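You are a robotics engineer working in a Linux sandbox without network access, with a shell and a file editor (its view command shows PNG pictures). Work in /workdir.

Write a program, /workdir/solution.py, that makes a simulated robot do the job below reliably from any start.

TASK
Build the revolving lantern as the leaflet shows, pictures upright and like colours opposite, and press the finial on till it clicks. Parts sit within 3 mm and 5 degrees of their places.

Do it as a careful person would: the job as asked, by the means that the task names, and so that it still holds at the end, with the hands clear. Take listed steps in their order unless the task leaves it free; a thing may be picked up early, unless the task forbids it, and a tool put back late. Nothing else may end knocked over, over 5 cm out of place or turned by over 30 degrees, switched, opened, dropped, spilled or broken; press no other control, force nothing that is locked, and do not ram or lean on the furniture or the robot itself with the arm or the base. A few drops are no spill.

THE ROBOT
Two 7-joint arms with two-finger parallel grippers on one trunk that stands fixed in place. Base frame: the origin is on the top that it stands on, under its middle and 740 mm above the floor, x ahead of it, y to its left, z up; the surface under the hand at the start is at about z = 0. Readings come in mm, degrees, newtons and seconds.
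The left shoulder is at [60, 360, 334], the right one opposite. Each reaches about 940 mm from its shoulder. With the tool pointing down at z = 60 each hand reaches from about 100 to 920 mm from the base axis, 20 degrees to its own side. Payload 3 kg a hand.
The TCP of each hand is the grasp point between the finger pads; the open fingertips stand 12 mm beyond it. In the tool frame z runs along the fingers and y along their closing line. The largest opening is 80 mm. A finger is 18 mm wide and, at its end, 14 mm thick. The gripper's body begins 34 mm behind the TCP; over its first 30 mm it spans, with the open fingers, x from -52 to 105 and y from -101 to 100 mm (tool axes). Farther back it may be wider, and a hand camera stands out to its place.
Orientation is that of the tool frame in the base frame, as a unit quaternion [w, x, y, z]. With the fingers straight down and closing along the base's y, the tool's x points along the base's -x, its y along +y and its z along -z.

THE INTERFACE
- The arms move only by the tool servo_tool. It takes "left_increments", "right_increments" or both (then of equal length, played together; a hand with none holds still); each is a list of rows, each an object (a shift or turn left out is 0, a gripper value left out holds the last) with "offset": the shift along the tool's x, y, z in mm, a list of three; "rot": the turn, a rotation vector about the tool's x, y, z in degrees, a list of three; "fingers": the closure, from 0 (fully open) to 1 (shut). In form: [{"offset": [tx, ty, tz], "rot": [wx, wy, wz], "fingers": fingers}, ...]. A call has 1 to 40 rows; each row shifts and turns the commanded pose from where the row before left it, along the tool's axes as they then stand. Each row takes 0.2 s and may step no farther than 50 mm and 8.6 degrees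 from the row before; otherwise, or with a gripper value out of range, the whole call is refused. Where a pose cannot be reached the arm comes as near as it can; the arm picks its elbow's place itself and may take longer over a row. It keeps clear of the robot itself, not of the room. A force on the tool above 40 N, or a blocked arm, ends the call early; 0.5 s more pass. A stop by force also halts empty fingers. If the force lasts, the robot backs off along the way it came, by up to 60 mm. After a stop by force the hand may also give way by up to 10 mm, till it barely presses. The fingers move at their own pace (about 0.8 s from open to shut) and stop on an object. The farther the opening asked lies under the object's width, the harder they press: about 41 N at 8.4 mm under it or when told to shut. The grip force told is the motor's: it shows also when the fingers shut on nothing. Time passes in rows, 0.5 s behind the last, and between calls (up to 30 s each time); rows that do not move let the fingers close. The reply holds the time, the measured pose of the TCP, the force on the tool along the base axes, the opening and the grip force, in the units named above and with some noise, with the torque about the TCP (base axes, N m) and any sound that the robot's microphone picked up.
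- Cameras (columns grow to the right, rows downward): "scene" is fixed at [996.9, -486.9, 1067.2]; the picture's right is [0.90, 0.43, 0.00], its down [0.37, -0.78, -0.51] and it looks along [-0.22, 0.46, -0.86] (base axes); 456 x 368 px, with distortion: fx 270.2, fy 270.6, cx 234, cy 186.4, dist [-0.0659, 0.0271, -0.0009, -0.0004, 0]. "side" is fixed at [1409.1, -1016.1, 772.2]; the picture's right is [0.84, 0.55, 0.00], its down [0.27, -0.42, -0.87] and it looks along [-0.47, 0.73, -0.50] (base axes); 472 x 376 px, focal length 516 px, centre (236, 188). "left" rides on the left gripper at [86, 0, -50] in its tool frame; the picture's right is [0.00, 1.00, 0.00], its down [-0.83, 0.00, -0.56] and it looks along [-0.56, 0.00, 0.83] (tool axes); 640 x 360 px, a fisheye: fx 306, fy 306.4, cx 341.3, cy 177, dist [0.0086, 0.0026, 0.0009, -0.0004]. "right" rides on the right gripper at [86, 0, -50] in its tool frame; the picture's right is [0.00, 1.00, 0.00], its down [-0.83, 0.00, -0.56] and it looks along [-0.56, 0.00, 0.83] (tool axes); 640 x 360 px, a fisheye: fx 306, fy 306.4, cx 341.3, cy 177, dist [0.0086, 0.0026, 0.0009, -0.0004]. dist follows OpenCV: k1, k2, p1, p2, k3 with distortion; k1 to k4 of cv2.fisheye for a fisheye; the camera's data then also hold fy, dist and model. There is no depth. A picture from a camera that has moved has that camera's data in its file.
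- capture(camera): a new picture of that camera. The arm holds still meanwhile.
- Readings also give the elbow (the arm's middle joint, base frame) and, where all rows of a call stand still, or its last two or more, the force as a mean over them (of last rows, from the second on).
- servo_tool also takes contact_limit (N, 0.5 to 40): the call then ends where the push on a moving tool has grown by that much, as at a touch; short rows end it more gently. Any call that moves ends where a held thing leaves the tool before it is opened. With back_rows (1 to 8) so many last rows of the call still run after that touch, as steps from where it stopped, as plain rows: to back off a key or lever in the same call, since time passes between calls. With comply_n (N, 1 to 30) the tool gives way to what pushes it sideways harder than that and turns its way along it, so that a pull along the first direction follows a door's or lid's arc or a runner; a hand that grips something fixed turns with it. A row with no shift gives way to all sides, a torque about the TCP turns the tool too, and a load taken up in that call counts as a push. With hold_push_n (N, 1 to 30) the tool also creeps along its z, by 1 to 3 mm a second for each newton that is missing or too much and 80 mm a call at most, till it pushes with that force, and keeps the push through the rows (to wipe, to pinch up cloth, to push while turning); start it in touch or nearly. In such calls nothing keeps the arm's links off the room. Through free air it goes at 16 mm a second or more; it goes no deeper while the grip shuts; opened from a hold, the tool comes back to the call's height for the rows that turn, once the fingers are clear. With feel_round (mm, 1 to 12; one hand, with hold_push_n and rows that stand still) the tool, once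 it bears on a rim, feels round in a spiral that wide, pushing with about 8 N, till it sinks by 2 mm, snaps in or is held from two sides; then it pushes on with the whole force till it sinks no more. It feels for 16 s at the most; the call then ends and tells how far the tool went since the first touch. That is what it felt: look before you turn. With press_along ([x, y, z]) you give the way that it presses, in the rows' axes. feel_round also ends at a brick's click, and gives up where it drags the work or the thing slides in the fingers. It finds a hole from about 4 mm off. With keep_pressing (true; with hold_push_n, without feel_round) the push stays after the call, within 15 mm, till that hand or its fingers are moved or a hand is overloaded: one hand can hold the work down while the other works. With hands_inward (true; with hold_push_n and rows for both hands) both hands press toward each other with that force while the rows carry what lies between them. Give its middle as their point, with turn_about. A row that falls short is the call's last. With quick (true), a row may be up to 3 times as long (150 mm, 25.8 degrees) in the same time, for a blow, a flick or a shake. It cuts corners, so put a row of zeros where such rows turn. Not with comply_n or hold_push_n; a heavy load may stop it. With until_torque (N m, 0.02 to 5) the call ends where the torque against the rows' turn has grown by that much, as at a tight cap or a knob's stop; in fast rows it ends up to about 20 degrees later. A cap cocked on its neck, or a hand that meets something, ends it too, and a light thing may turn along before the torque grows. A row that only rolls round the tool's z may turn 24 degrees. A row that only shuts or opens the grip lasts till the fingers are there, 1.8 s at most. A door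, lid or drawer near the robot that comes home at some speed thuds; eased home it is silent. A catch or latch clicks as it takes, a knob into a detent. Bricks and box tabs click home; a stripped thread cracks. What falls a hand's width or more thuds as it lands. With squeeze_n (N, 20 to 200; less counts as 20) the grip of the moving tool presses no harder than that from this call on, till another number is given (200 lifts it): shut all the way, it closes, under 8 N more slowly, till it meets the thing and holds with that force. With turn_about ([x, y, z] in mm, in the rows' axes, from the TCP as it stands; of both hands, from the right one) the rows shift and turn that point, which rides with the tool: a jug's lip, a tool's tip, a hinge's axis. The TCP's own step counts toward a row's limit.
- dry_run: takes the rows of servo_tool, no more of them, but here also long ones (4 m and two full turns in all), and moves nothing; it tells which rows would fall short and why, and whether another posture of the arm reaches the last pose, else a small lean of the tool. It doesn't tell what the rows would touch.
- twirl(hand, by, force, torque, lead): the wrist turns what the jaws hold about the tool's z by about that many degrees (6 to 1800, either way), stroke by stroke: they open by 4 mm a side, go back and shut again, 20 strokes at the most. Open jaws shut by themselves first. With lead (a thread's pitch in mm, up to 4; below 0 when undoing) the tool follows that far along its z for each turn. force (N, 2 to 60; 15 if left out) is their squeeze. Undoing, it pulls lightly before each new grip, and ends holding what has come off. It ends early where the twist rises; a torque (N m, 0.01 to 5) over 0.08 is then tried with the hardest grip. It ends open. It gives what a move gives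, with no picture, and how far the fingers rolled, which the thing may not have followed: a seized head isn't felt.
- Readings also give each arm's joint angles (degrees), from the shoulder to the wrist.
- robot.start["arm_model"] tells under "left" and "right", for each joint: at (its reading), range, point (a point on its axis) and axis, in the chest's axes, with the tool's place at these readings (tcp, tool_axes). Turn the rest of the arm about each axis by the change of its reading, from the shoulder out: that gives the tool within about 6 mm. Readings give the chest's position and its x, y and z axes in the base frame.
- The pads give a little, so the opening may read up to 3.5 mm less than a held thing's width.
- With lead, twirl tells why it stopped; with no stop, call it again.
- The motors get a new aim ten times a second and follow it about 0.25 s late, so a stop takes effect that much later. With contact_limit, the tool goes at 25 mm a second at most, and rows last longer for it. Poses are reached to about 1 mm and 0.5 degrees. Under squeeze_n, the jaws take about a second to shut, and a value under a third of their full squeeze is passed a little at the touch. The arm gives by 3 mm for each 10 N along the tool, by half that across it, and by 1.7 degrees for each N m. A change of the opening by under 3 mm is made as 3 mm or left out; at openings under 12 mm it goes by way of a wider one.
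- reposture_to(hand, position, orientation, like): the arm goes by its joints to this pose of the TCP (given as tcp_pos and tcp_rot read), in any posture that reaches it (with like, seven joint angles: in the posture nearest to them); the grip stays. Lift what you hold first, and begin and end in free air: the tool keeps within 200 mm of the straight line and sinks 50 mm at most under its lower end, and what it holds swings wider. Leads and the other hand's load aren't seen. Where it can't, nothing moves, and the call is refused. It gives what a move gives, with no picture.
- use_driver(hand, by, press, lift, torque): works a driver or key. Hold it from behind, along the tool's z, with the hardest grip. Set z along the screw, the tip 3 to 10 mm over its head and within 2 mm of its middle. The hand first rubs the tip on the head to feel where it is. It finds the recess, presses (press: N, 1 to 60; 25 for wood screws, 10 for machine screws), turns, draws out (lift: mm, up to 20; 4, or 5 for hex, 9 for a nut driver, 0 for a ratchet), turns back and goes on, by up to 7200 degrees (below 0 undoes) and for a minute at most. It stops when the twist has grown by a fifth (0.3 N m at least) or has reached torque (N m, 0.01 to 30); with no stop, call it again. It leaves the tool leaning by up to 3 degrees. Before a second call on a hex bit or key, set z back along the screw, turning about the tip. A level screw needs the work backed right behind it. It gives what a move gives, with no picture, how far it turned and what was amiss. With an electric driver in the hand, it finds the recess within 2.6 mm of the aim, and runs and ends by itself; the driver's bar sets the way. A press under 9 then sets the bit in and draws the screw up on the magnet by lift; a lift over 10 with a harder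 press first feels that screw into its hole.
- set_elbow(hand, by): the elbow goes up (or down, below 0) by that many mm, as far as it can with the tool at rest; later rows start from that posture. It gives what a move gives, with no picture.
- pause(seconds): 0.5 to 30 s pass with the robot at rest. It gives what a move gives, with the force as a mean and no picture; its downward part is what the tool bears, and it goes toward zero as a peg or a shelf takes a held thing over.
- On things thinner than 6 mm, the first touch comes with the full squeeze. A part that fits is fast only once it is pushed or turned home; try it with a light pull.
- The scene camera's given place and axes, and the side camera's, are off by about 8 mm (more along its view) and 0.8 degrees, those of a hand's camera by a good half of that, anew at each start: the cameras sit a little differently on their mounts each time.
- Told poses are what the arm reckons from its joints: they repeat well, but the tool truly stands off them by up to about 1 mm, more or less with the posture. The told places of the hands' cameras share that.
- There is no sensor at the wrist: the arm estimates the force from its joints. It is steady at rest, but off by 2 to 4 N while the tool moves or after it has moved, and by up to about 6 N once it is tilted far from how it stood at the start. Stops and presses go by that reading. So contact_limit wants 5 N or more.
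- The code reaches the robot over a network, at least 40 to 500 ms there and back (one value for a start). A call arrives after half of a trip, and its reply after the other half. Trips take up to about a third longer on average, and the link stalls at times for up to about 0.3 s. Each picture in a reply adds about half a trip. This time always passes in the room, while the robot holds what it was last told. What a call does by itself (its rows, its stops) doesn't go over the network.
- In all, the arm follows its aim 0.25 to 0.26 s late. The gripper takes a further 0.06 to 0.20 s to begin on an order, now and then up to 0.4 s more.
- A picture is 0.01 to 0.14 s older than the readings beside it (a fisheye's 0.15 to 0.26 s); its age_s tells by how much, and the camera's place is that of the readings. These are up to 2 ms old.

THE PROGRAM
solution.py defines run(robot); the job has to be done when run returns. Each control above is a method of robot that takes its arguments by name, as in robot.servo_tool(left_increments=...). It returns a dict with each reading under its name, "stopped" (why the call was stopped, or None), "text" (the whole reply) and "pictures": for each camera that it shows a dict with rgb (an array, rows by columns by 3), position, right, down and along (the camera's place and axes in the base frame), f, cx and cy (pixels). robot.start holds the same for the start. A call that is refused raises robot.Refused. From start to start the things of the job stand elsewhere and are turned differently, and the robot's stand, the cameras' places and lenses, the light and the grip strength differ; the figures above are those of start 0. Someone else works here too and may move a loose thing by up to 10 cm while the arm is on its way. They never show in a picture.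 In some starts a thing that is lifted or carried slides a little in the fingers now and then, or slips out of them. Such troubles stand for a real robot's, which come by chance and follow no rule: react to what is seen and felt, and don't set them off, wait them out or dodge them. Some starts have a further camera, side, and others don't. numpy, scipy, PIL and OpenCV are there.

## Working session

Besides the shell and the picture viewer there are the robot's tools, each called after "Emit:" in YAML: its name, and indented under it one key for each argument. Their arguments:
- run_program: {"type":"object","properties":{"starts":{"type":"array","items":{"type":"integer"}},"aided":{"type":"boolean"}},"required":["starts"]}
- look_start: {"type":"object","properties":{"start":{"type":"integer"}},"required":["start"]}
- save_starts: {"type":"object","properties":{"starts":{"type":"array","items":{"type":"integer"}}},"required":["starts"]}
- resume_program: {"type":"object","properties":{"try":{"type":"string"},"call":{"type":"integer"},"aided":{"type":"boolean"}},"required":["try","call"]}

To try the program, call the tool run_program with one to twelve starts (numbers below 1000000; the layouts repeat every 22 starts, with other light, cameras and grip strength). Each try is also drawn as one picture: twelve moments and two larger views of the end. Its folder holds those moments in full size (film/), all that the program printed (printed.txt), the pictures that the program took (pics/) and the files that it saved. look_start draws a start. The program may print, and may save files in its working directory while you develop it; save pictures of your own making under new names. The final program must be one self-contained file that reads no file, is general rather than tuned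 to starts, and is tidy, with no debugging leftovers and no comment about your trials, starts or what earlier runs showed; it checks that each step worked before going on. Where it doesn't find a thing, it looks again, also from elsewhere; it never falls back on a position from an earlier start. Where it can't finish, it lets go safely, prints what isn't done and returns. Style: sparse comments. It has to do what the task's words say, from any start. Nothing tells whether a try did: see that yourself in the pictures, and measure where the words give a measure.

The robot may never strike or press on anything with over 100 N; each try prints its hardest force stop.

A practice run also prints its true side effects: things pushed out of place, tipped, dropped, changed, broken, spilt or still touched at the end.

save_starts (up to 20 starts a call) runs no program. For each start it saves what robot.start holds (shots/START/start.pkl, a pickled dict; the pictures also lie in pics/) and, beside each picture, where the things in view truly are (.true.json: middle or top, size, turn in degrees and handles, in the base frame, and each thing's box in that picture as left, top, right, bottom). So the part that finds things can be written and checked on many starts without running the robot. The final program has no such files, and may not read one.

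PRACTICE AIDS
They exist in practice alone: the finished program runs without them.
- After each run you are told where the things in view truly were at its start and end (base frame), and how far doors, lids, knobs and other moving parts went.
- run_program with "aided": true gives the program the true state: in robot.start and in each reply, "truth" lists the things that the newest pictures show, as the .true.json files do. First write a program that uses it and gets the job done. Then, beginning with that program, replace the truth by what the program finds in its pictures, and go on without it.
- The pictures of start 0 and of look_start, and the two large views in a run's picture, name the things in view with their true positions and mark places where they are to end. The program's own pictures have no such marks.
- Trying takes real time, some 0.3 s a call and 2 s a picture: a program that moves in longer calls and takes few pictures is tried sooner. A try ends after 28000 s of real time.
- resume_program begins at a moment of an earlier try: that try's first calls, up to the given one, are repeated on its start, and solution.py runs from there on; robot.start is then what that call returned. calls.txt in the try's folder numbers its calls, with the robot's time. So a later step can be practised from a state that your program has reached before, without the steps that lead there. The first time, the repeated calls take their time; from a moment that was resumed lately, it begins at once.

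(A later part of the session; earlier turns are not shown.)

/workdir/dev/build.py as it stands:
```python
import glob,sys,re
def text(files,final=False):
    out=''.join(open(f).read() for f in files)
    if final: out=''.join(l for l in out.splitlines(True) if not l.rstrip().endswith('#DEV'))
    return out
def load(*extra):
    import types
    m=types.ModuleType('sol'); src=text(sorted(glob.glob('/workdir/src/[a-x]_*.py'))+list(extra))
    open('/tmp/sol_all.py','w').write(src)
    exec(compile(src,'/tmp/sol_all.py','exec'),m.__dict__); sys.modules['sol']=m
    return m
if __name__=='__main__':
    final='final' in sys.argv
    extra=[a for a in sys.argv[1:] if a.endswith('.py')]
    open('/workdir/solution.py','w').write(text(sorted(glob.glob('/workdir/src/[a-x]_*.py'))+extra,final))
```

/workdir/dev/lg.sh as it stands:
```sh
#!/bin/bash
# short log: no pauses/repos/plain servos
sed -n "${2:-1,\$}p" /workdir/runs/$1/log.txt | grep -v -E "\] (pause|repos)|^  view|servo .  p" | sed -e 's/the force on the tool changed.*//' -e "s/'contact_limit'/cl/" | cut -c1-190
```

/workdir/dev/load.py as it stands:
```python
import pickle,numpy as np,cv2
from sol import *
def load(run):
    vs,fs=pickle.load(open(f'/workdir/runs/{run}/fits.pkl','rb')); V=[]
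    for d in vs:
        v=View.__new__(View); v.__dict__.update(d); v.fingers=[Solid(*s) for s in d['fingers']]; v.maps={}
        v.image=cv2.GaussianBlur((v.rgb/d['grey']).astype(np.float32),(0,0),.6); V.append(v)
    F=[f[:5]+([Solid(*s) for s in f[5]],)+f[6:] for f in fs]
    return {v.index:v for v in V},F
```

View /workdir/view/v.png

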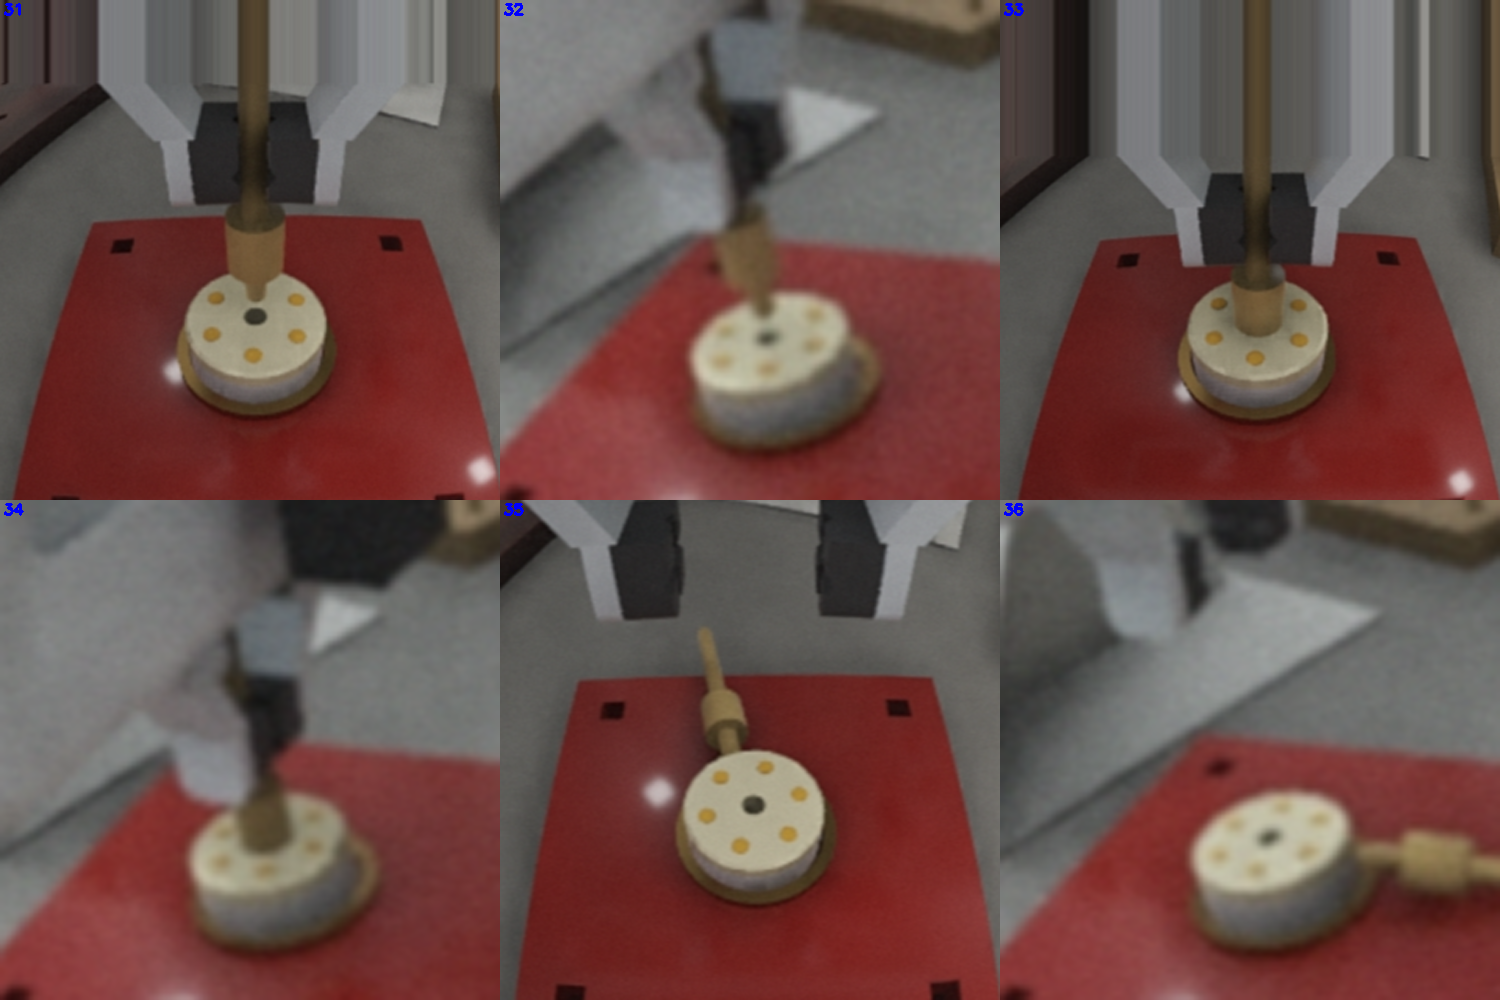

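```bash
cd /workdir; cat src/b_arm.py src/h_plan.py; grep -A14 -E "^(489|491|492) " runs/048_start53/text.txt | grep -i -E "^[0-9]+ |left.*(joint|elbow|tcp_pos)" | cut -c1-200
```

```text
# ---------------------------------------------------------------- arm model

LINKS = ((0, 0, 0), (0, 0, -90), (0, 316, 90), (82.5, 0, 90), (-82.5, 384, -90), (0, 0, 90), (88, 0, 90))
TOOL_LENGTH = 207.
STRAIGHT_ELBOW = np.arctan2(82.5, 316) + np.arctan2(82.5, 384)


class Arm:
    def __init__(self, hand, chest):
        self.hand = hand
        s = self.side = 1 if hand == 'right' else -1
        self.shoulder = np.array(chest, float) + [60, -360 * s, 0]
        self.signs = np.array([s, 1, s, -1, s, -1, s])
        self.zero = np.array([0, 0, 0, 0, 0, 180, 0])
        self.low = np.radians([-156, -92, -156, -166, -156, 10, -45 * s - 154])
        self.high = np.radians([156, 92, 156, -35, 156, 200, -45 * s + 154])
        # Balls (x, y, z, radius) that cover the links, by the frame that they ride on.
        self.link_balls = {
            2: [(0, 0, -190, 75), (0, 0, -100, 75), (40, 0, -20, 85)],
            3: [(0, 0, 45, 75), (0, 0, -45, 75), (-70, 50, 0, 78)],
            4: [(0, 0, -275, 64), (0, 0, -228, 64), (0, 60 * s, -185, 44), (0, 80 * s, -150, 37),
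                (0, 85 * s, -120, 36), (0, 85 * s, -90, 37), (0, 85 * s, -55, 44), (0, 82 * s, 0, 57),
                (0, 38 * s, 0, 57), (0, -6 * s, 0, 57)],
            7: [(0, 0, -228, 54), (0, 0, -190, 54)]}
        body = [(x, y, -46, 15) for x in (-11, 11) for y in np.linspace(-90, 90, 13)]
        body += [(0, y, -70, 27) for y in np.linspace(-79, 79, 9)]
        body += [(0, y, -90, 28) for y in np.linspace(-77, 77, 7)]
        body += [(x, y, -62, 18) for x in (-16, 16) for y in (-30, -10, 10, 30)]
        body += [(-42, y, z, 14) for y in (-8, 8) for z in (-53, -71)]
        body += [(x, y, z, 15) for x in (85, 100) for y in (-7, 7) for z in (-58, -73)]
        body += [(40, 0, -88, 20), (62, 0, -80, 20), (0, 0, -128, 50), (0, 0, -155, 50),
                 (0, -68 * s, -134, 33), (0, 65 * s, -120, 18), (0, 90 * s, -120, 18)]
        self.body_balls = np.array(body, float)

    def from_readings(self, angles):
        return np.radians(self.zero + self.signs * np.array(angles, float))

    def to_readings(self, q):
        return ((np.degrees(q) - self.zero) * self.signs).tolist()

    def frames(self, q):
        q = np.atleast_2d(q)
        T, out = moved(np.eye(4), self.shoulder), []
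        for (a, d, alpha), angle in zip(LINKS, q.T):
            turn = np.tile(np.eye(4), (len(q), 1, 1))
            turn[:, 0, 0] = turn[:, 1, 1] = np.cos(angle)
            turn[:, 1, 0] = np.sin(angle)
            turn[:, 0, 1] = -turn[:, 1, 0]
            turn[:, 2, 3] = d
            T = T @ pose(a, roll=alpha) @ turn
            out.append(T)
        return np.stack(out + [T @ pose(z=TOOL_LENGTH, yaw=180)], 1)

    def allows(self, q):
        return ((q > self.low) & (q < self.high)).all(-1)

    def may_reach(self, T):
        flange = T[:, :3, 3] - TOOL_LENGTH * T[:, :3, 2] - self.shoulder
        along = dot(flange, T[:, :3, 2])
        return np.hypot(np.sqrt(np.abs(dot(flange, flange) - along**2)) - 88, along) < 718

    def solve(self, T, swivel):
        """Joints for tool poses T with the elbow swung sideways by swivel; nan where out of reach."""
        upper, fore = np.hypot(316, 82.5), np.hypot(384, 82.5)
        axis = T[:, :3, 2]
        flange = T[:, :3, 3] - TOOL_LENGTH * axis - self.shoulder
        forearm = unit(flange) - .5 * UP
        swivel = np.radians(swivel)[:, None]
        for _ in range(12):
            wrist = flange - 88 * unit(forearm - dot(forearm, axis)[:, None] * axis)
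            d = np.linalg.norm(wrist, axis=1, keepdims=True)
            u = wrist / d
            across = unit(np.cross(UP, u))
            v = np.cos(swivel) * np.cross(u, across) + np.sin(swivel) * across
            rise = np.arccos(np.clip((upper**2 + d**2 - fore**2) / (2 * upper * d), -1, 1)) + np.arctan2(82.5, 316)
            fall = np.arccos(np.clip((fore**2 + d**2 - upper**2) / (2 * fore * d), -1, 1)) + np.arctan2(82.5, 384)
            forearm = np.cos(fall) * u - np.sin(fall) * v
        z3, x3 = np.cos(rise) * u + np.sin(rise) * v, np.sin(rise) * u - np.cos(rise) * v
        back = np.where(dot(z3[:, :2], u[:, :2]) < 0, -1, 1)
        q = np.zeros((len(T), 7))
        q[:, 0] = np.arctan2(back * z3[:, 1], back * z3[:, 0])
        q[:, 1] = back * np.arccos(z3[:, 2])
        local = np.einsum('nji,nj->ni', self.frames(q)[:, 2, :3, :3], x3)
        q[:, 2] = np.arctan2(local[:, 1], local[:, 0])
        q[:, 3] = -(rise + fall)[:, 0]
        R = self.frames(q)[:, 3, :3, :3].transpose(0, 2, 1) @ T[:, :3, :3]
        q[:, 4] = np.arctan2(-R[:, 2, 2], R[:, 0, 2])
        q[:, 5] = np.arccos(np.clip(-R[:, 1, 2], -1, 1))
        middle = (self.low[6] + self.high[6]) / 2
        q[:, 6] = (np.arctan2(R[:, 1, 1], -R[:, 1, 0]) - middle + np.pi) % (2 * np.pi) - np.pi + middle
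        miss = np.linalg.norm(self.frames(q)[:, 7, :3, 3] - T[:, :3, 3], axis=1)
        q[(miss > .5) | ~self.allows(q)] = np.nan
        return q

    def follow(self, q, T, steps):
        """Joints after a straight servo move from q to the tool poses T; nan where it falls short."""
        lost = np.isnan(q[:, 0])
        q = np.where(lost[:, None], (self.low + self.high) / 2, q)
        for left in list(range(steps, 0, -1)) + [1]:
            F = self.frames(q)
            axes, tcp = F[:, :7, :3, 2], F[:, 7, :3, 3]
            J = np.concatenate([np.cross(axes, tcp[:, None] - F[:, :7, :3, 3]) / 300, axes], 2)
            turn = np.radians(rotvec(T[:, :3, :3] @ F[:, 7, :3, :3].transpose(0, 2, 1)))
            error = np.hstack([(T[:, :3, 3] - tcp) / 300, turn])[..., None] / left
            q = q + (J @ np.linalg.solve(J.transpose(0, 2, 1) @ J + 1e-5 * np.eye(6), error))[..., 0]
            lost |= ~self.allows(q)
        q[lost | (np.abs(error).max((1, 2)) > .02)] = np.nan
        return q

    def hand_balls(self, gap):
        rows = [(x, 7, z, 6.5) for x in (-3, 3) for z in (5.5, -3)] + [(0, 11, -14, 10), (0, 15, -26, 11)]
        fingers = [(x, s * (gap / 2 + y), z, r) for x, y, z, r in rows for s in (-1, 1)]
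        return np.vstack([fingers, self.body_balls])

    def balls(self, q, tool_balls=None):
        F = self.frames(q)
        parts = list(self.link_balls.items()) + ([] if tool_balls is None else [(7, tool_balls)])
        return np.concatenate([placed_balls(F[:, i], np.array(b, float)) for i, b in parts], 1)


def placed_balls(T, balls):
    centres = balls[:, :3] @ T[:, :3, :3].transpose(0, 2, 1) + T[:, None, :3, 3]
    return np.concatenate([centres, np.broadcast_to(balls[:, 3:], centres.shape[:2] + (1,))], 2)


Solid = namedtuple('Solid', 'form pose half paint')


def clearances(solids, balls, cap=60.):
    """Gap between each ball (x, y, z, radius) and the nearest solid."""
    flat = np.ascontiguousarray(balls.reshape(-1, 4).T, np.float32)
    best = np.full(flat.shape[1], cap, np.float32)
    low, high = (flat[:3] - flat[3]).min(1, initial=1e6) - cap, (flat[:3] + flat[3]).max(1, initial=-1e6) + cap
    for s in solids:
        R, origin = s.pose[:3, :3].astype(np.float32), s.pose[:3, 3:].astype(np.float32)
        extent = np.abs(R) @ s.half
        if (origin[:, 0] + extent < low).any() or (origin[:, 0] - extent > high).any():
            continue
        d = np.abs(R.T @ (flat[:3] - origin)) - s.half[:, None].astype(np.float32)
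        near = np.flatnonzero(np.maximum(np.maximum(d[0], d[1]), d[2]) - flat[3] < best)
        r = 0 if s.form == 'box' else s.half[0]
        x, y, z = d[0, near] + r, d[1, near] + r, d[2, near]
        side = np.hypot(np.maximum(x, 0), np.maximum(y, 0)) + np.minimum(np.maximum(x, y), 0) - r
        full = np.hypot(np.maximum(side, 0), np.maximum(z, 0)) + np.minimum(np.maximum(side, z), 0)
        if s.form == 'ball':
            full = np.sqrt(x * x + y * y + (z + r)**2) - r
        best[near] = np.minimum(best[near], full - flat[3, near])
    return best.reshape(balls.shape[:-1])


def cast(solids, eye, rays):
    """Distance along each ray to each solid; inf where it misses."""
    out = np.full((len(solids), len(rays)), np.inf)
    for row, s in zip(out, solids):
        o, d = (eye - s.pose[:3, 3]) @ s.pose[:3, :3], rays @ s.pose[:3, :3] + 1e-12
        enter, leave = ((-np.sign(d) * s.half - o) / d).max(1), ((np.sign(d) * s.half - o) / d).min(1)
        if s.form != 'box':
            n = 2 if s.form == 'rod' else 3
            a, b = dot(d[:, :n], d[:, :n]), d[:, :n] @ o[:n]
            root = b * b - a * (o[:n] @ o[:n] - s.half[0]**2)
            half = np.sign(root) * np.sqrt(np.abs(root))
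            enter, leave = np.maximum(enter, (-b - half) / a), np.minimum(leave, (-b + half) / a)
        hit = (enter < leave) & (enter > 0)
        row[hit] = enter[hit]
    return out


# ---------------------------------------------------------------- planning

SWIVELS = np.arange(-60, 61, 15.)
FINGER_BALLS = 12


def cover(solids, radius=8.):
    """Balls that fill the given solids."""
    balls = []
    for s in solids:
        r = min(radius, max(s.half.min(), 4))
        inner = np.maximum(s.half - r, 0)
        points = grid(*(np.linspace(-h, h, int(np.ceil(h / 9)) + 1) for h in inner))
        if s.form != 'box':
            points[:, :2] *= np.minimum(1, inner[0] / (np.hypot(*points[:, :2].T) + 1e-9))[:, None]
        balls.append(np.c_[apply(s.pose, points), np.full(len(points), r)])
    return np.vstack(balls)


def rate(arm, poses, ways, gap, solids, now):
    """How well the arm goes straight from each tool pose along each of the ways, and the joints at the first way's end.

    The score is 0 where the arm falls short or touches a solid."""
    scores, starts = np.zeros(len(poses)), np.zeros((len(poses), 7))
    ways = np.array([np.broadcast_to(way, (len(poses), 3)) for way in ways])
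    steps = (np.linalg.norm(ways, axis=2).max(1) // 25).astype(int) + 1
    level_jaws = np.abs(poses[:, 2, 1]) < .2
    index, room = np.flatnonzero(level_jaws & arm.may_reach(poses)), np.full(len(poses), 30.)
    for way, t in [(ways[0], 0)] + [(way, (i + 1) / n) for way, n in zip(ways, steps) for i in range(n)]:
        gaps = clearances(solids, placed_balls(moved(poses[index], t * way[index]), arm.hand_balls(gap)), 15)
        body = np.where(gaps[:, :FINGER_BALLS].min(1) > .5, gaps[:, FINGER_BALLS:].min(1), 0)
        room[index] = np.minimum(room[index], 2 * body)
        index = index[room[index] > 0]
    if not len(index):
        return scores, starts
    index, swivel = np.repeat(index, len(SWIVELS)), np.tile(SWIVELS, len(index))
    room, joints = room[index], arm.solve(poses[index], swivel)[None]
    for leg in range(len(ways) + 1):
        if leg:
            goals = moved(poses[index], ways[leg - 1, index])
            joints = np.concatenate([joints, arm.follow(joints[0], goals, steps[leg - 1])[None]])
        keep = ~np.isnan(joints[leg, :, 0])
        if keep.any():
            room[keep] = np.minimum(room[keep], clearances(solids, arm.balls(joints[leg, keep]), 30).min(1))
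        keep &= room > 0
        if not keep.any():
            return scores, starts
        index, swivel, room, joints = index[keep], swivel[keep], room[keep], joints[:, keep]
    bend = -np.degrees(joints[:, :, 3].max(0))
    ease = np.exp(-np.abs(swivel) / 250 - np.abs(joints[1] - now).max(1) / 25) * (.4 + .6 * ramp(bend, 35, 60))
    score = (1 - np.exp(-(room / 8)**1.6)) * ease
    order = np.argsort(score)
    scores[index[order]], starts[index[order]] = score[order], joints[1, order]
    return scores, starts


def waypoints(arm, start, goal, count=900):
    """Joint poses above and around the way from start to goal, the nearer ones first."""
    random, spread = np.random.default_rng(0), np.linspace(0, 1, count)[:, None]
    vias = start + random.choice([0, .25, .5, .75, 1], (count, 1), p=[.27, .14, .18, .14, .27]) * (goal - start)
    vias = np.clip(vias + random.normal(0, [.3, .3, .3, .4, .7, .7, .7], (count, 7)) * spread, arm.low, arm.high)
    aside = random.normal([-.3, 0, 0], [.4, .4, 0], (count, 3)) * random.choice([0, 1, 1], (count, 1))
    rise = random.uniform(20, np.minimum(60 + 900 * spread, 300))
    vias = arm.follow(vias, moved(arm.frames(vias)[:, 7], rise * (UP + aside)), 4)
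    return vias[~np.isnan(vias[:, 0])]


def route(arm, start, goal, tool_balls, solids, margin):
    """Joint poses that lead from start to goal in straight legs, clear of the solids; None if none do."""
    ends = np.array([start, goal])
    end_tcp = arm.frames(ends)[:, 7, :3, 3]
    end_room = clearances(solids, arm.balls(ends, tool_balls), 40).min(1)

    def free(q):
        # The margin is less near the two ends, where things may be close.
        away = np.linalg.norm(arm.frames(q)[:, 7, None, :3, 3] - end_tcp, axis=2)
        near = np.minimum(away / 8 + np.maximum(end_room, 0), away / 2 + end_room) - 2
        return clearances(solids, arm.balls(q, tool_balls), margin + 1).min(1) > np.minimum(margin, near.min(1))

    def clear(a, b):
        q = np.linspace(a, b, int(np.abs(a - b).max() / .03) + 6)
        return free(q[2::5]).all() and free(q).all()

    def shortened(way):
        if len(way) < 3:
            return way
        k = next(k for k in range(len(way) - 1, 0, -1) if k == 1 or clear(way[0], way[k]))
        return way[:1] + shortened(way[k:])

    if clear(start, goal):
        return [start, goal]
    # Two trees of ways grow from the ends till they share a pose.
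    vias, trees = waypoints(arm, start, goal), ([[start]], [[goal]])
    for via in vias[free(vias)][:250]:
        for tree in trees:
            nearest = sorted(tree[1:], key=lambda way: np.linalg.norm(way[-1] - via) + len(way) / 4)[:2]
            for way in tree[:1] + nearest:
                if clear(way[-1], via):
                    tree.append(way + [via])
                    break
        if all(tree[-1][-1] is via for tree in trees):
            return shortened(trees[0][-1] + trees[1][-1][-2::-1])
    return None
489 time_s: 687.6
left_tcp_pos: [857.8, 429.4, 168.4]
left_joint angles: [-5.6, 64.6, 1.4, 40.5, -1.1, 75.1, -90.3]
left_elbow: [379.2, 389.0, 395.2]
491 time_s: 689.4
left_tcp_pos: [859.2, 429.5, 154.5]
left_joint angles: [-5.1, 75.5, 0.6, 22.2, -0.8, 83.4, -90.4]
left_elbow: [385.0, 387.8, 332.9]
492 time_s: 690.8
left_tcp_pos: [858.5, 429.7, 145.3]
left_joint angles: [-5.1, 73.5, 0.6, 27.2, -0.9, 80.8, -90.4]
left_elbow: [385.0, 388.0, 344.9]
```

```bash
cd /workdir; sed -n 1693,1702p runs/048_start64/log.txt | cut -c1-170; dev/lg.sh 048_start64 1720,2060 | grep -v "^  fit" | cut -c1-150; cat src/g_scene.py
```

```text
  [635 1013.5] repos l  p[519.6 470.5 440.4] F[-0.1  1.4 -1.4] M[-0.03 -0.05  0.14] g14.8  
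ROUTE right 25 1
  [636 1015.5] repos r  p[ 789.9 -395.5   87.8] F[-1.   1.9 -1.8] M[-0.09  0.02 -0.06] g52.1  
  [637 1016.7] pause r  p[ 789.6 -395.3   87.1] F[-0.5  1.9 -1.3] M[-0.13  0.05 -0.12] g52.1  
  view 145 right
  fit 870 frame v[145] share 0.99 d[ 1.17  0.15  0.41 -0.15 -0.19 -0.08] at [ 841.68 -394.      6.74] yaw 0.6 lean 6.6
  [639 1018.5] servo r  p[ 790.  -394.3   55.9] F[-0.4  1.5 -1.5] M[-0.05 -0.06  0.09] g52.1  
  [640 1020.5] servo r {'contact_limit': 8} p[ 791.1 -394.7   37.6] F[1.8 0.9 1.3] M[0.05 0.09 0.  ] g52.1 stopped in row 6 (right hand): the force on the tool changed by
TROUBLE the frame could not be reached
  [641 1021.8] servo r  p[ 791.2 -394.4   38.2] F[1.  1.1 0.8] M[ 0.11  0.04 -0.01] g63.8  
JOB frame right 0 0.77 tilt 30
ROUTE right 25 1
  [659 1048.0] servo r {cl: 8} p[ 890.3 -380.5   22.3] F[-0.1  1.3 -1.8] M[-0.02 -0.01  0.31] g52.1  
ROUTE right 25 3
NOTE witness 0.34 [-219.73  126.86   92.35]
ROUTE left 25 3
NOTE posture [ 37.   1. -38.  -0.   2.   1.  -1.]
  [680 1080.9] servo r {cl: 7} p[682.5  10.6 154.2] F[-0.7  1.4 -1.9] M[ 0.1  -0.07  0.  ] g33.4 stopped in row 6 (right hand): 
   SHORT frame 6.685389408176434 [0.8  3.21]
  [685 1087.4] servo r {cl: 12} p[682.6   9.7 153.9] F[ 0.   1.3 -0.9] M[ 0.12  0.04 -0.09] g33.4 stopped in row 5 (right hand): 
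   PUSHED frame 6.614471711471822 [1.72 3.09]
  [690 1094.1] servo r {cl: 7} p[681.5   6.5 153.9] F[-0.4  1.  -1.6] M[ 0.28 -0.14 -0.03] g33.4 stopped in row 4 (right hand): 
   SHORT frame 6.594267285004236 [-0.68  0.01]
  [695 1100.7] servo r {cl: 12} p[681.7   6.3 153.8] F[-0.6  1.2 -1.4] M[ 0.27 -0.16 -0.11] g33.4 stopped in row 6 (right hand): 
   PUSHED frame 6.795768377399753 [0.06 0.34]
  [700 1106.8] servo r {cl: 7} p[681.1   6.3 153.9] F[-0.3  1.9 -1.8] M[ 0.13 -0.07 -0.08] g33.4 stopped in row 4 (right hand): 
   SHORT frame 6.896263102838702 [ 0.34 -0.29]
  [705 1113.4] servo r {cl: 12} p[681.5   6.1 153.9] F[ 0.2  1.4 -1.7] M[ 0.22 -0.09 -0.07] g33.4 stopped in row 5 (right hand): 
   PUSHED frame 6.912909312310234 [-0.25 -0.35]
  [710 1119.9] servo r {cl: 7} p[681.    6.7 153.8] F[-0.3  0.2 -1.2] M[ 0.18 -0.13 -0.18] g33.4 stopped in row 4 (right hand): 
   SHORT frame 6.769753708836731 [0.37 0.14]
  [715 1126.8] servo r {cl: 12} p[681.4   6.4 154. ] F[-0.6  1.1 -0.9] M[ 0.24 -0.1  -0.18] g33.4 stopped in row 6 (right hand): 
   PUSHED frame 6.6805250490481 [0.41 0.35]
TROUBLE the frame does not go into its place
ROUTE left 25 2
ROUTE right 25 3
  [729 1149.4] servo r {cl: 5} p[ 891.5 -379.9   29. ] F[0.5 0.9 0.2] M[-0.02 -0.08  0.26] g33.1 stopped in row 5 (right hand): 
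PLANS [('frame', 'r', 0, 0.83)]
JOB frame right 0 0.83 tilt 30
ROUTE right 25 1
  [737 1158.9] servo r {cl: 8} p[ 891.4 -381.    21.5] F[-0.6  1.1 -0.8] M[-0.04 -0.05  0.13] g52.1  
ROUTE right 25 3
TROUBLE the base is not where it was
ROUTE right 25 1
ROUTE left 25 1
ROUTE left 25 1
ROUTE right 25 1
ROUTE right 25 1
ROUTE left 25 1
ROUTE left 25 1
ROUTE right 25 1
ROUTE right 25 1
ROUTE left 25 1
ROUTE left 25 1
ROUTE right 25 1
ROUTE right 25 1
  [778 1228.7] servo r {cl: 5} p[ 891.7 -381.5   20.9] F[0.1 0.8 0. ] M[-0.03  0.04  0.2 ] g33.4 stopped in row 8 (right hand): 
ROUTE right 25 1


# ---------------------------------------------------------------- the scene

FINIAL_REST = pose(z=10.5, pitch=109) @ pose(z=-9.5)
ON_TABLE = np.array([6, 6, 0, 0, 0, 6.])
# How far a part that rests somewhere may be off its assumed pose (shifts, then turns).
PLAY = {'frame': [6, 6, 3, 5, 5, 6], 'light': [6, 6, 0, 0, 0, 0], 'drum': [6, 6, 0, 0, 0, 0],
        'finial': [6, 6, 0, 0, 0, 20], 'post': [.3, .3, 0, 1, 1, 1], 'spindle': [.3, .3, 0, 1, 1, 0],
        'panel': [1.5, .8, 0, 2, 0, .7], 'leaflet': [10, 20, 0, 0, 0, 2]}
# Where a measurement from close by starts: what holds parts may have turned, and panels lean in their slots.
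STARTS = {'panel': [pose(y=y, roll=lean) for y, lean in grid((0, -4, 4), (0, -2.5, 2.5, -5, 5))],
          **dict.fromkeys(('panel stand', 'post stand', 'base'),
                          [pose(y=y, yaw=turn) for y, turn in ((0, 0), (0, -6), (0, 6), (-4, 0), (4, 0))])}
LOOSE = ('base', 'frame', 'roof', 'post stand', 'panel stand', 'drum', 'light', 'finial')
SEATS = {'post stand': {'spindle': pose(-80, 0, 6), **{f'post#{i}': pose(x, 0, 7) for i, x in enumerate(POST_SLOTS)}},
         'panel stand': {f'panel#{i}': pose(0, y, 8) for i, y in enumerate(PANEL_SLOTS)}}
TABLE = box(1500, 1500, -50, 0)
FOUND = .25


class Scene:
    """The poses of all known things by name, and what each stands in or is built on."""

    def __init__(self):
        self.poses, self.carriers = {}, {}

    def copy(self):
        scene = Scene()
        scene.poses, scene.carriers = dict(self.poses), dict(self.carriers)
        return scene

    def riders(self, name):
        return [rider for rider, carrier in self.carriers.items() if carrier == name]

    def solids(self, but=()):
        return [s for name, T in self.poses.items() if name not in but for s in solids_of(name, T)]

    def move(self, name, T):
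        if name not in self.poses:
            for rider, seat in SEATS.get(name, {}).items():
                self.poses[rider], self.carriers[rider] = seat, name
        change = T @ inv(self.poses.get(name, np.eye(4)))
        self.poses.update({rider: change @ self.poses[rider] for rider in self.riders(name)})
        self.poses[name] = T

    def straighten(self):
        """Parts lean loosely in their stands; for planning they count as upright."""
        for stand, seats in SEATS.items():
            self.poses.update({name: self.poses[stand] @ seats[name] for name in self.riders(stand)})

    def measure(self, name, views, start=None, reaches=(8, 4, 2)):
        kind, T = kind_of(name), self.poses[name] if start is None else start
        pivot = T @ inv(FINIAL_REST) if kind == 'finial' else T
        views = [v for v in views if np.linalg.norm(v.project(T[:3, 3]) - v.centre) < 400]
        if not views:
            return T, 0.
        return fit(views, LOOKS[kind], T, PLAY.get(kind, ON_TABLE), self.solids([name]), pivot, reaches)

    def pinpoint(self, name, views, start):
        offsets = STARTS.get(kind_of(name), [np.eye(4)])
        return max((self.measure(name, views, start @ offset) for offset in offsets), key=lambda f: f[1])

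    def find_leaflets(self, views):
        found = [self.measure('leaflet', views, T @ pose(yaw=facing), (12, 6, 3))
                 for _, T in Maps(views, [], (440, 720)).find('leaflet', 8) for facing in (0, 180)]
        kept = []
        for T, share in sorted(found, key=lambda f: -f[1]):
            if share > .42 and all(abs(T[1, 3] - other[1, 3]) > 420 for other in kept):
                kept.append(T)
        self.poses.update({f'leaflet#{i}': T for i, T in enumerate(kept)})
        return len(kept)

    def find(self, kind, views, maps):
        """Puts a loose part where it fits best, apart from the other things; tells how well it does."""
        best, others = (0., None), self.solids([kind] + self.riders(kind))
        for score, T in maps.find(kind, 6 if kind == 'finial' else 2):
            if score < .4 or clearances(others, np.r_[T[:2, 3], 9, 9][None])[0] < -3:
                continue
            starts = {'frame': [T @ pose(z=12), T], 'finial': [T @ FINIAL_REST, T @ pose(8, yaw=180) @ FINIAL_REST]}
            for start in starts.get(kind, [T]):
                trial = self.copy()
                trial.move(kind, start)
                found, share = trial.measure(kind, views)
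                best = max(best, (share * score, found), key=lambda b: b[0])
        if best[0] > FOUND:
            self.move(kind, best[1])
        return best[0]

    def yellowness(self, panel, views):
        points, solids = apply(self.poses[panel], grid(range(-36, 37, 6), (-2, 2), range(30, 101, 5))), self.solids()
        rgb = np.vstack([v.colours(points)[v.sees(points, solids, 1)] for v in views])
        return np.median(np.log((rgb[:, 1] + .02) / (rgb[:, 2] + .02)))
```

```bash
cd /workdir/dev; python fv.py 048_start64 x1.2 v145 v149 v152 v153 v154 v155 
```

```text
(no output)
```

View /workdir/view/v.png

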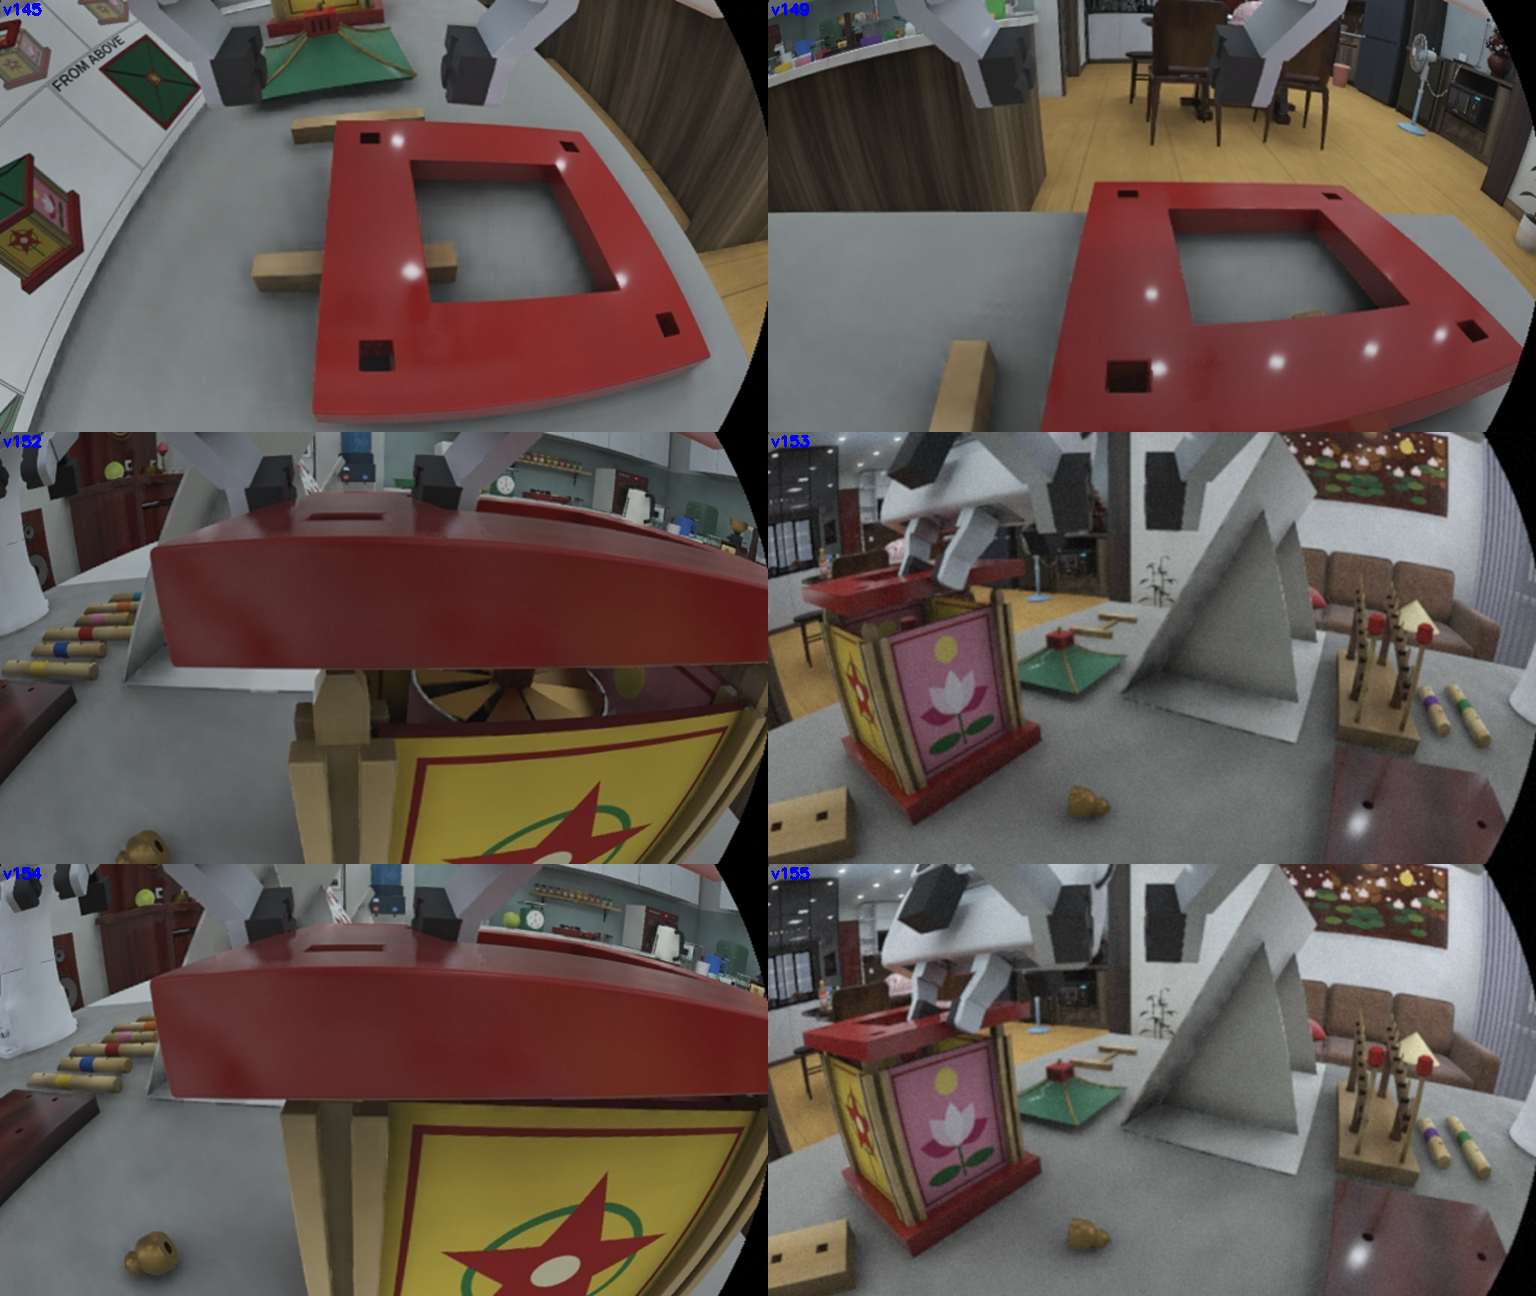

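```bash
cd /workdir; cat src/f_fit.py dev/load.py; grep -n "frame v\[154, 155\]\|lantern v\[15[45]\]" runs/048_start64/log.txt | cut -c1-170; grep -n "lantern v\[1[67].\]" runs/048_start64/log.txt | tail -4 | cut -c1-170
```

```text
# ---------------------------------------------------------------- fitting outlines

GLOSSY = ('lacquer', 'maroon', 'slit')


def edges(solid, eye, step):
    """Points and directions along the lines that can form a solid's outline from the eye."""
    half, e, lines = solid.half, apply(inv(solid.pose), eye), []

    def line(middle, axis):
        n = int(np.sqrt(24 * half[axis] / step))
        t = (np.arange(n)[:, None] + .5) / max(n, 1) * 2 - 1
        lines.append((middle + t * half * np.eye(3)[axis], np.tile(np.eye(3)[axis], (n, 1))))

    def ring(middle, u, v, r):
        n = int(np.clip(12 * np.sqrt(r / step), 12, 90))
        c, s = circle(1, n).T[:, :, None]
        lines.append((middle + r * (c * u + s * v), c * v - s * u))

    if solid.paint == 'line':
        line(np.zeros(3), half.argmax())
    elif solid.form == 'box':
        for axis, a, b in itertools.product(range(3), (-1, 1), (-1, 1)):
            corner = np.insert([a, b], axis, 0) * half
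            if (corner * (e - corner) > 0).sum() in (1, 1 + (solid.paint in GLOSSY)):
                line(corner, axis)
    elif solid.form == 'rod':
        for z in (-half[2], half[2]):
            ring(z * UP, *np.eye(3)[:2], half[0])
        spread = np.arccos(min(1, half[0] / np.hypot(*e[:2])))
        for a in np.arctan2(e[1], e[0]) + np.array([-spread, spread]):
            line(half * [np.cos(a), np.sin(a), 0], 2)
    else:
        u, k = unit(np.cross(e, [.3, .5, .8])), half[0]**2 / (e @ e)
        ring(k * e, u, np.cross(unit(e), u), half[0] * np.sqrt(1 - k))
    points, directions = (np.vstack(x) for x in zip(*lines or [(np.zeros((0, 3)),) * 2]))
    return apply(solid.pose, points), directions @ solid.pose[:3, :3].T


def paints_hit(solids, eye, rays):
    """Distances to the solids, and the paint that each ray meets; glossy ones do not show at a grazing angle."""
    hits = cast(solids, eye, rays)
    first = np.where(np.isfinite(hits.min(0)), hits.argmin(0), -1)
    seen = np.array([s.paint or '' for s in solids] + [''])[first]
    for i in set(first[np.isin(seen, GLOSSY)]):
        s, at = solids[i], np.flatnonzero(first == i)
        face = (np.abs(apply(inv(s.pose), eye + rays[at] * hits[i, at, None])) - s.half).argmax(1)
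        seen[at[(np.abs(dot(rays[at], s.pose[:3, :3].T[face])) < .36) & (s.form == 'box')]] = ''
    return hits, seen


def visible_outline(view, own, others):
    """Where a part's paints should end in a view: points, pixels, outward normals and paints."""
    step = max(1., np.linalg.norm(own[0].pose[:3, 3] - view.eye) / 100)
    unclear = (None, 'vague') if step < 1.3 else (None, 'vague', 'slit')
    pieces = [edges(s, view.eye, step) + (s.paint,) for s in own if s.paint not in unclear]
    points, directions = (np.vstack([p[i] for p in pieces]) for i in (0, 1))
    paints = np.concatenate([[p[2]] * len(p[0]) for p in pieces])
    pixels = view.project(points)
    normals = unit(view.project(points + .1 * directions) - pixels) @ [[0, 1], [-1, 0]]
    keep = view.shows(pixels, 6)
    points, pixels, normals, paints = points[keep], pixels[keep], normals[keep], paints[keep]
    distance, sides = np.linalg.norm(points - view.eye, axis=1), []
    for side in (-1, 1):
        rays = view.rays(pixels + side * 1.2 * normals)
        hits, seen = paints_hit(own + view.fingers + others, view.eye, rays)
        sides.append((seen, hits.min(0) - distance, hits[len(own):].min(0) - distance))
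    seen, depths, other_depths = np.array([s[0] for s in sides]), *np.array([s[1:] for s in sides]).swapaxes(0, 1)
    in_a, in_b = seen == paints
    inner, outer = np.where(in_a, depths, depths[::-1])
    keep = (in_a != in_b) & (np.abs(inner) < 12) & (outer > -6) & (seen != 'vague').all(0)
    keep |= (paints == 'line') & (np.abs(depths) < 3).all(0) & (np.abs(np.minimum(depths, 9).sum(0)) < 1)
    keep &= other_depths.min(0) > -4
    return points[keep], pixels[keep], (normals * np.where(in_a, 1, -1)[:, None])[keep], paints[keep]


def trace(view, pixels, normals, paints, reach):
    """How far outward from the pixels each paint ends, or a dark line runs, in the picture, and how surely."""
    steps = np.arange(-reach - 2, reach + 2.1, .5)
    lines = pixels[:, None] + steps[:, None] * normals[:, None]
    sideways = normals[:, None] @ [[0, 1], [-1, 0]]
    colours = np.mean([view.read(view.image, lines + k * sideways) for k in (-1, 0, 1)], 0)
    steep = np.linalg.norm(colours[:, 2:] - colours[:, :-2], axis=2)[:, 2:-2]
    green = colours[paints == 'line', :, 1]
    steep[paints == 'line'] = np.maximum(np.minimum(green[:, :-6], green[:, 6:]) - green[:, 3:-3], 0)
    before, peak, after = steep[:, :-2], steep[:, 1:-1], steep[:, 2:]
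    gate = np.ones_like(peak)
    for paint in set(paints) - {'line'}:
        like = likeness(paint, colours[paints == paint])
        gate[paints == paint] = like[:, :-8] * (1 - (0 if paint == 'paper' else .9) * like[:, 8:])
    sure = gate * ramp(peak, .01, .08) * ((peak >= before) & (peak > after))
    best = (sure * np.sqrt(peak) * np.exp(-.7 * (steps[4:-4] / reach)**2)).argmax(1)
    at = np.arange(len(pixels)), best
    between = (before[at] - after[at]) / np.minimum(before[at] - 2 * peak[at] + after[at], -1e-6) / 4
    return steps[4:-4][best] + np.clip(between, -.25, .25), sure[at]


def leverage(T, points, gradients):
    """Change of the residuals with a small twist of the frame T."""
    g = gradients @ T[:3, :3]
    return np.hstack([g, np.radians(np.cross(apply(inv(T), points), g))])


def outline_terms(view, own, others, reach):
    points, pixels, normals, paints = visible_outline(view, own, others)
    if not len(points):
        return points, points, *np.zeros((3, 0))
    gradients = np.stack([dot(view.project(points + .1 * e) - pixels, normals) * 10 for e in np.eye(3)], 1)
    # From close by, the shapes are less exact than the pixels.
    grain = np.maximum(1, .4 * np.linalg.norm(gradients, axis=1))
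    offsets, sure = trace(view, pixels, normals, paints, round(reach * np.median(grain)))
    return points, gradients / grain[:, None], offsets / grain, sure, paints != 'line'


def robust_solve(J, offsets, sure, prior, stiffness, reach):
    """The step that explains the offsets best; outliers count less and less."""
    x = np.zeros(J.shape[1])
    for scale in np.geomspace(reach, max(.5, reach / 5), 8):
        w = sure / (1 + ((offsets - J @ x) / scale)**2)**2
        x = np.linalg.solve(J.T * w @ J + np.diag(stiffness), J.T * w @ offsets - stiffness * prior)
    return x


def fit(views, shape, T, spread, others, pivot=None, reaches=(8, 4, 2)):
    """The pose of a part that matches its outline in the views, and the share of it that is found there.

    spread tells how far the part may be off T, as shifts and turns in the frame pivot."""
    pivot = T if pivot is None else pivot
    # Beside the pose, each view has a width by which the paints spill over their edges.
    total, stiffness = np.zeros(6 + len(views)), 1 / np.r_[np.maximum(spread, 1e-3), [.4] * len(views)]**2
    for reach in reaches:
        frame = pivot @ twist(total[:6])
        terms = [outline_terms(v, placed(frame @ inv(pivot) @ T, shape), others, reach) for v in views]
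        points, gradients, offsets, sure, spills = (np.concatenate(x) for x in zip(*terms))
        if len(points) < 6:
            return T, 0.
        counts = [len(t[0]) for t in terms]
        weights = np.minimum(1, 80 / np.repeat(counts, counts))
        J = np.c_[leverage(frame, points, gradients), np.repeat(np.eye(len(views)), counts, 0) * spills[:, None]]
        offsets = offsets - J[:, 6:] @ total[6:]
        step = robust_solve(J, offsets, sure * weights, total, stiffness, reach)
        total += step
    share = weights @ (np.minimum(1, 2 * sure) * (np.abs(offsets - J @ step) < 1)) / max(weights.sum(), 20)
    return pivot @ twist(total[:6]) @ inv(pivot) @ T, float(share)
import pickle,numpy as np,cv2
from sol import *
def load(run):
    vs,fs=pickle.load(open(f'/workdir/runs/{run}/fits.pkl','rb')); V=[]
    for d in vs:
        v=View.__new__(View); v.__dict__.update(d); v.fingers=[Solid(*s) for s in d['fingers']]; v.maps={}
        v.image=cv2.GaussianBlur((v.rgb/d['grey']).astype(np.float32),(0,0),.6); V.append(v)
    F=[f[:5]+([Solid(*s) for s in f[5]],)+f[6:] for f in fs]
    return {v.index:v for v in V},F
1787:  fit 903 lantern v[154] share 0.51 d[ 0.16  0.03 -0.01 -0.    0.01  0.05] at [735.21  15.7    2.52] yaw 4.7 lean 0.0
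1788:  fit 904 lantern v[154] share 0.88 d[-0.73 -1.73  1.03 -0.02  0.01  1.74] at [734.46  13.88   3.55] yaw 6.4 lean 0.0
1789:  fit 905 lantern v[155] share 0.14 d[ 1.82  1.04  0.66 -0.01  0.02 -0.  ] at [736.15  15.11   4.21] yaw 6.4 lean 0.0
1790:  fit 906 frame v[154, 155] share 0.71 d[-0.21 -0.41  0.01  0.05  0.11 -0.1 ] at [735.46  15.48 138.26] yaw 94.7 lean 0.1
1791:  fit 907 frame v[154, 155] share 0.08 d[ 0.82 -0.   -0.57 -0.   -1.37  0.01] at [735.06  15.18 114.2 ] yaw 94.7 lean 1.4
1792:  fit 908 frame v[154, 155] share 0.06 d[-1.49 -0.   -1.73  0.01 -3.73 -0.01] at [734.83  18.   120.48] yaw 94.7 lean 3.7
1793:  fit 909 frame v[154, 155] share 0.05 d[ 0.98 -0.02 -1.35  0.   -1.    0.  ] at [735.15  14.26 122.79] yaw 94.7 lean 1.0
1794:  fit 910 frame v[154, 155] share 0.09 d[ 0.88 -0.    1.2  -0.    1.86  0.  ] at [735.14  14.17 124.58] yaw 94.7 lean 1.9
1795:  fit 911 frame v[154, 155] share 0.07 d[-1.4  -0.03 -0.32  0.    1.31 -0.01] at [735.04  15.75 131.03] yaw 94.7 lean 1.3
1796:  fit 912 frame v[154, 155] share 0.70 d[-2.32 -0.35 -3.34  0.05  0.09 -0.09] at [735.41  15.65 138.21] yaw 94.7 lean 0.1
1797:  fit 913 frame v[154, 155] share 0.70 d[-0.35 -0.34  0.09  0.05  0.09 -0.09] at [735.38  15.63 138.25] yaw 94.7 lean 0.1
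1798:  fit 914 frame v[154, 155] share 0.34 d[ 0.94  0.02  3.62  0.03  0.48 -0.03] at [734.96  16.11 138.49] yaw 94.7 lean 0.5
1799:  fit 915 frame v[154, 155] share 0.31 d[ 1.33 -0.31  1.32 -0.02 -4.82 -0.04] at [735.34  15.43 144.4 ] yaw 94.7 lean 4.8
1800:  fit 916 frame v[154, 155] share 0.23 d[-3.32 -0.08 -0.4  -0.01  0.43 -0.  ] at [734.92  17.9  152.05] yaw 94.7 lean 0.5
1927:  fit 1002 lantern v[168] share 0.92 d[-0.46 -0.5   0.75 -0.02  0.01 -0.01] at [734.36  12.63   4.47] yaw 6.7 lean 0.0
1928:  fit 1003 lantern v[169] share 0.11 d[ 0.56  0.28  0.63  0.    0.01 -0.01] at [734.98  13.34   4.37] yaw 6.6 lean 0.0
1976:  fit 1016 lantern v[171] share 0.09 d[ 0.47  0.34 -0.05 -0.   -0.   -0.14] at [734.88  13.39  -0.05] yaw 6.5 lean 0.0
1977:  fit 1017 lantern v[171] share 0.18 d[ 0.73 -4.52  0.05  0.01  0.    0.56] at [735.7    8.6    0.05] yaw 7.2 lean 0.0
```

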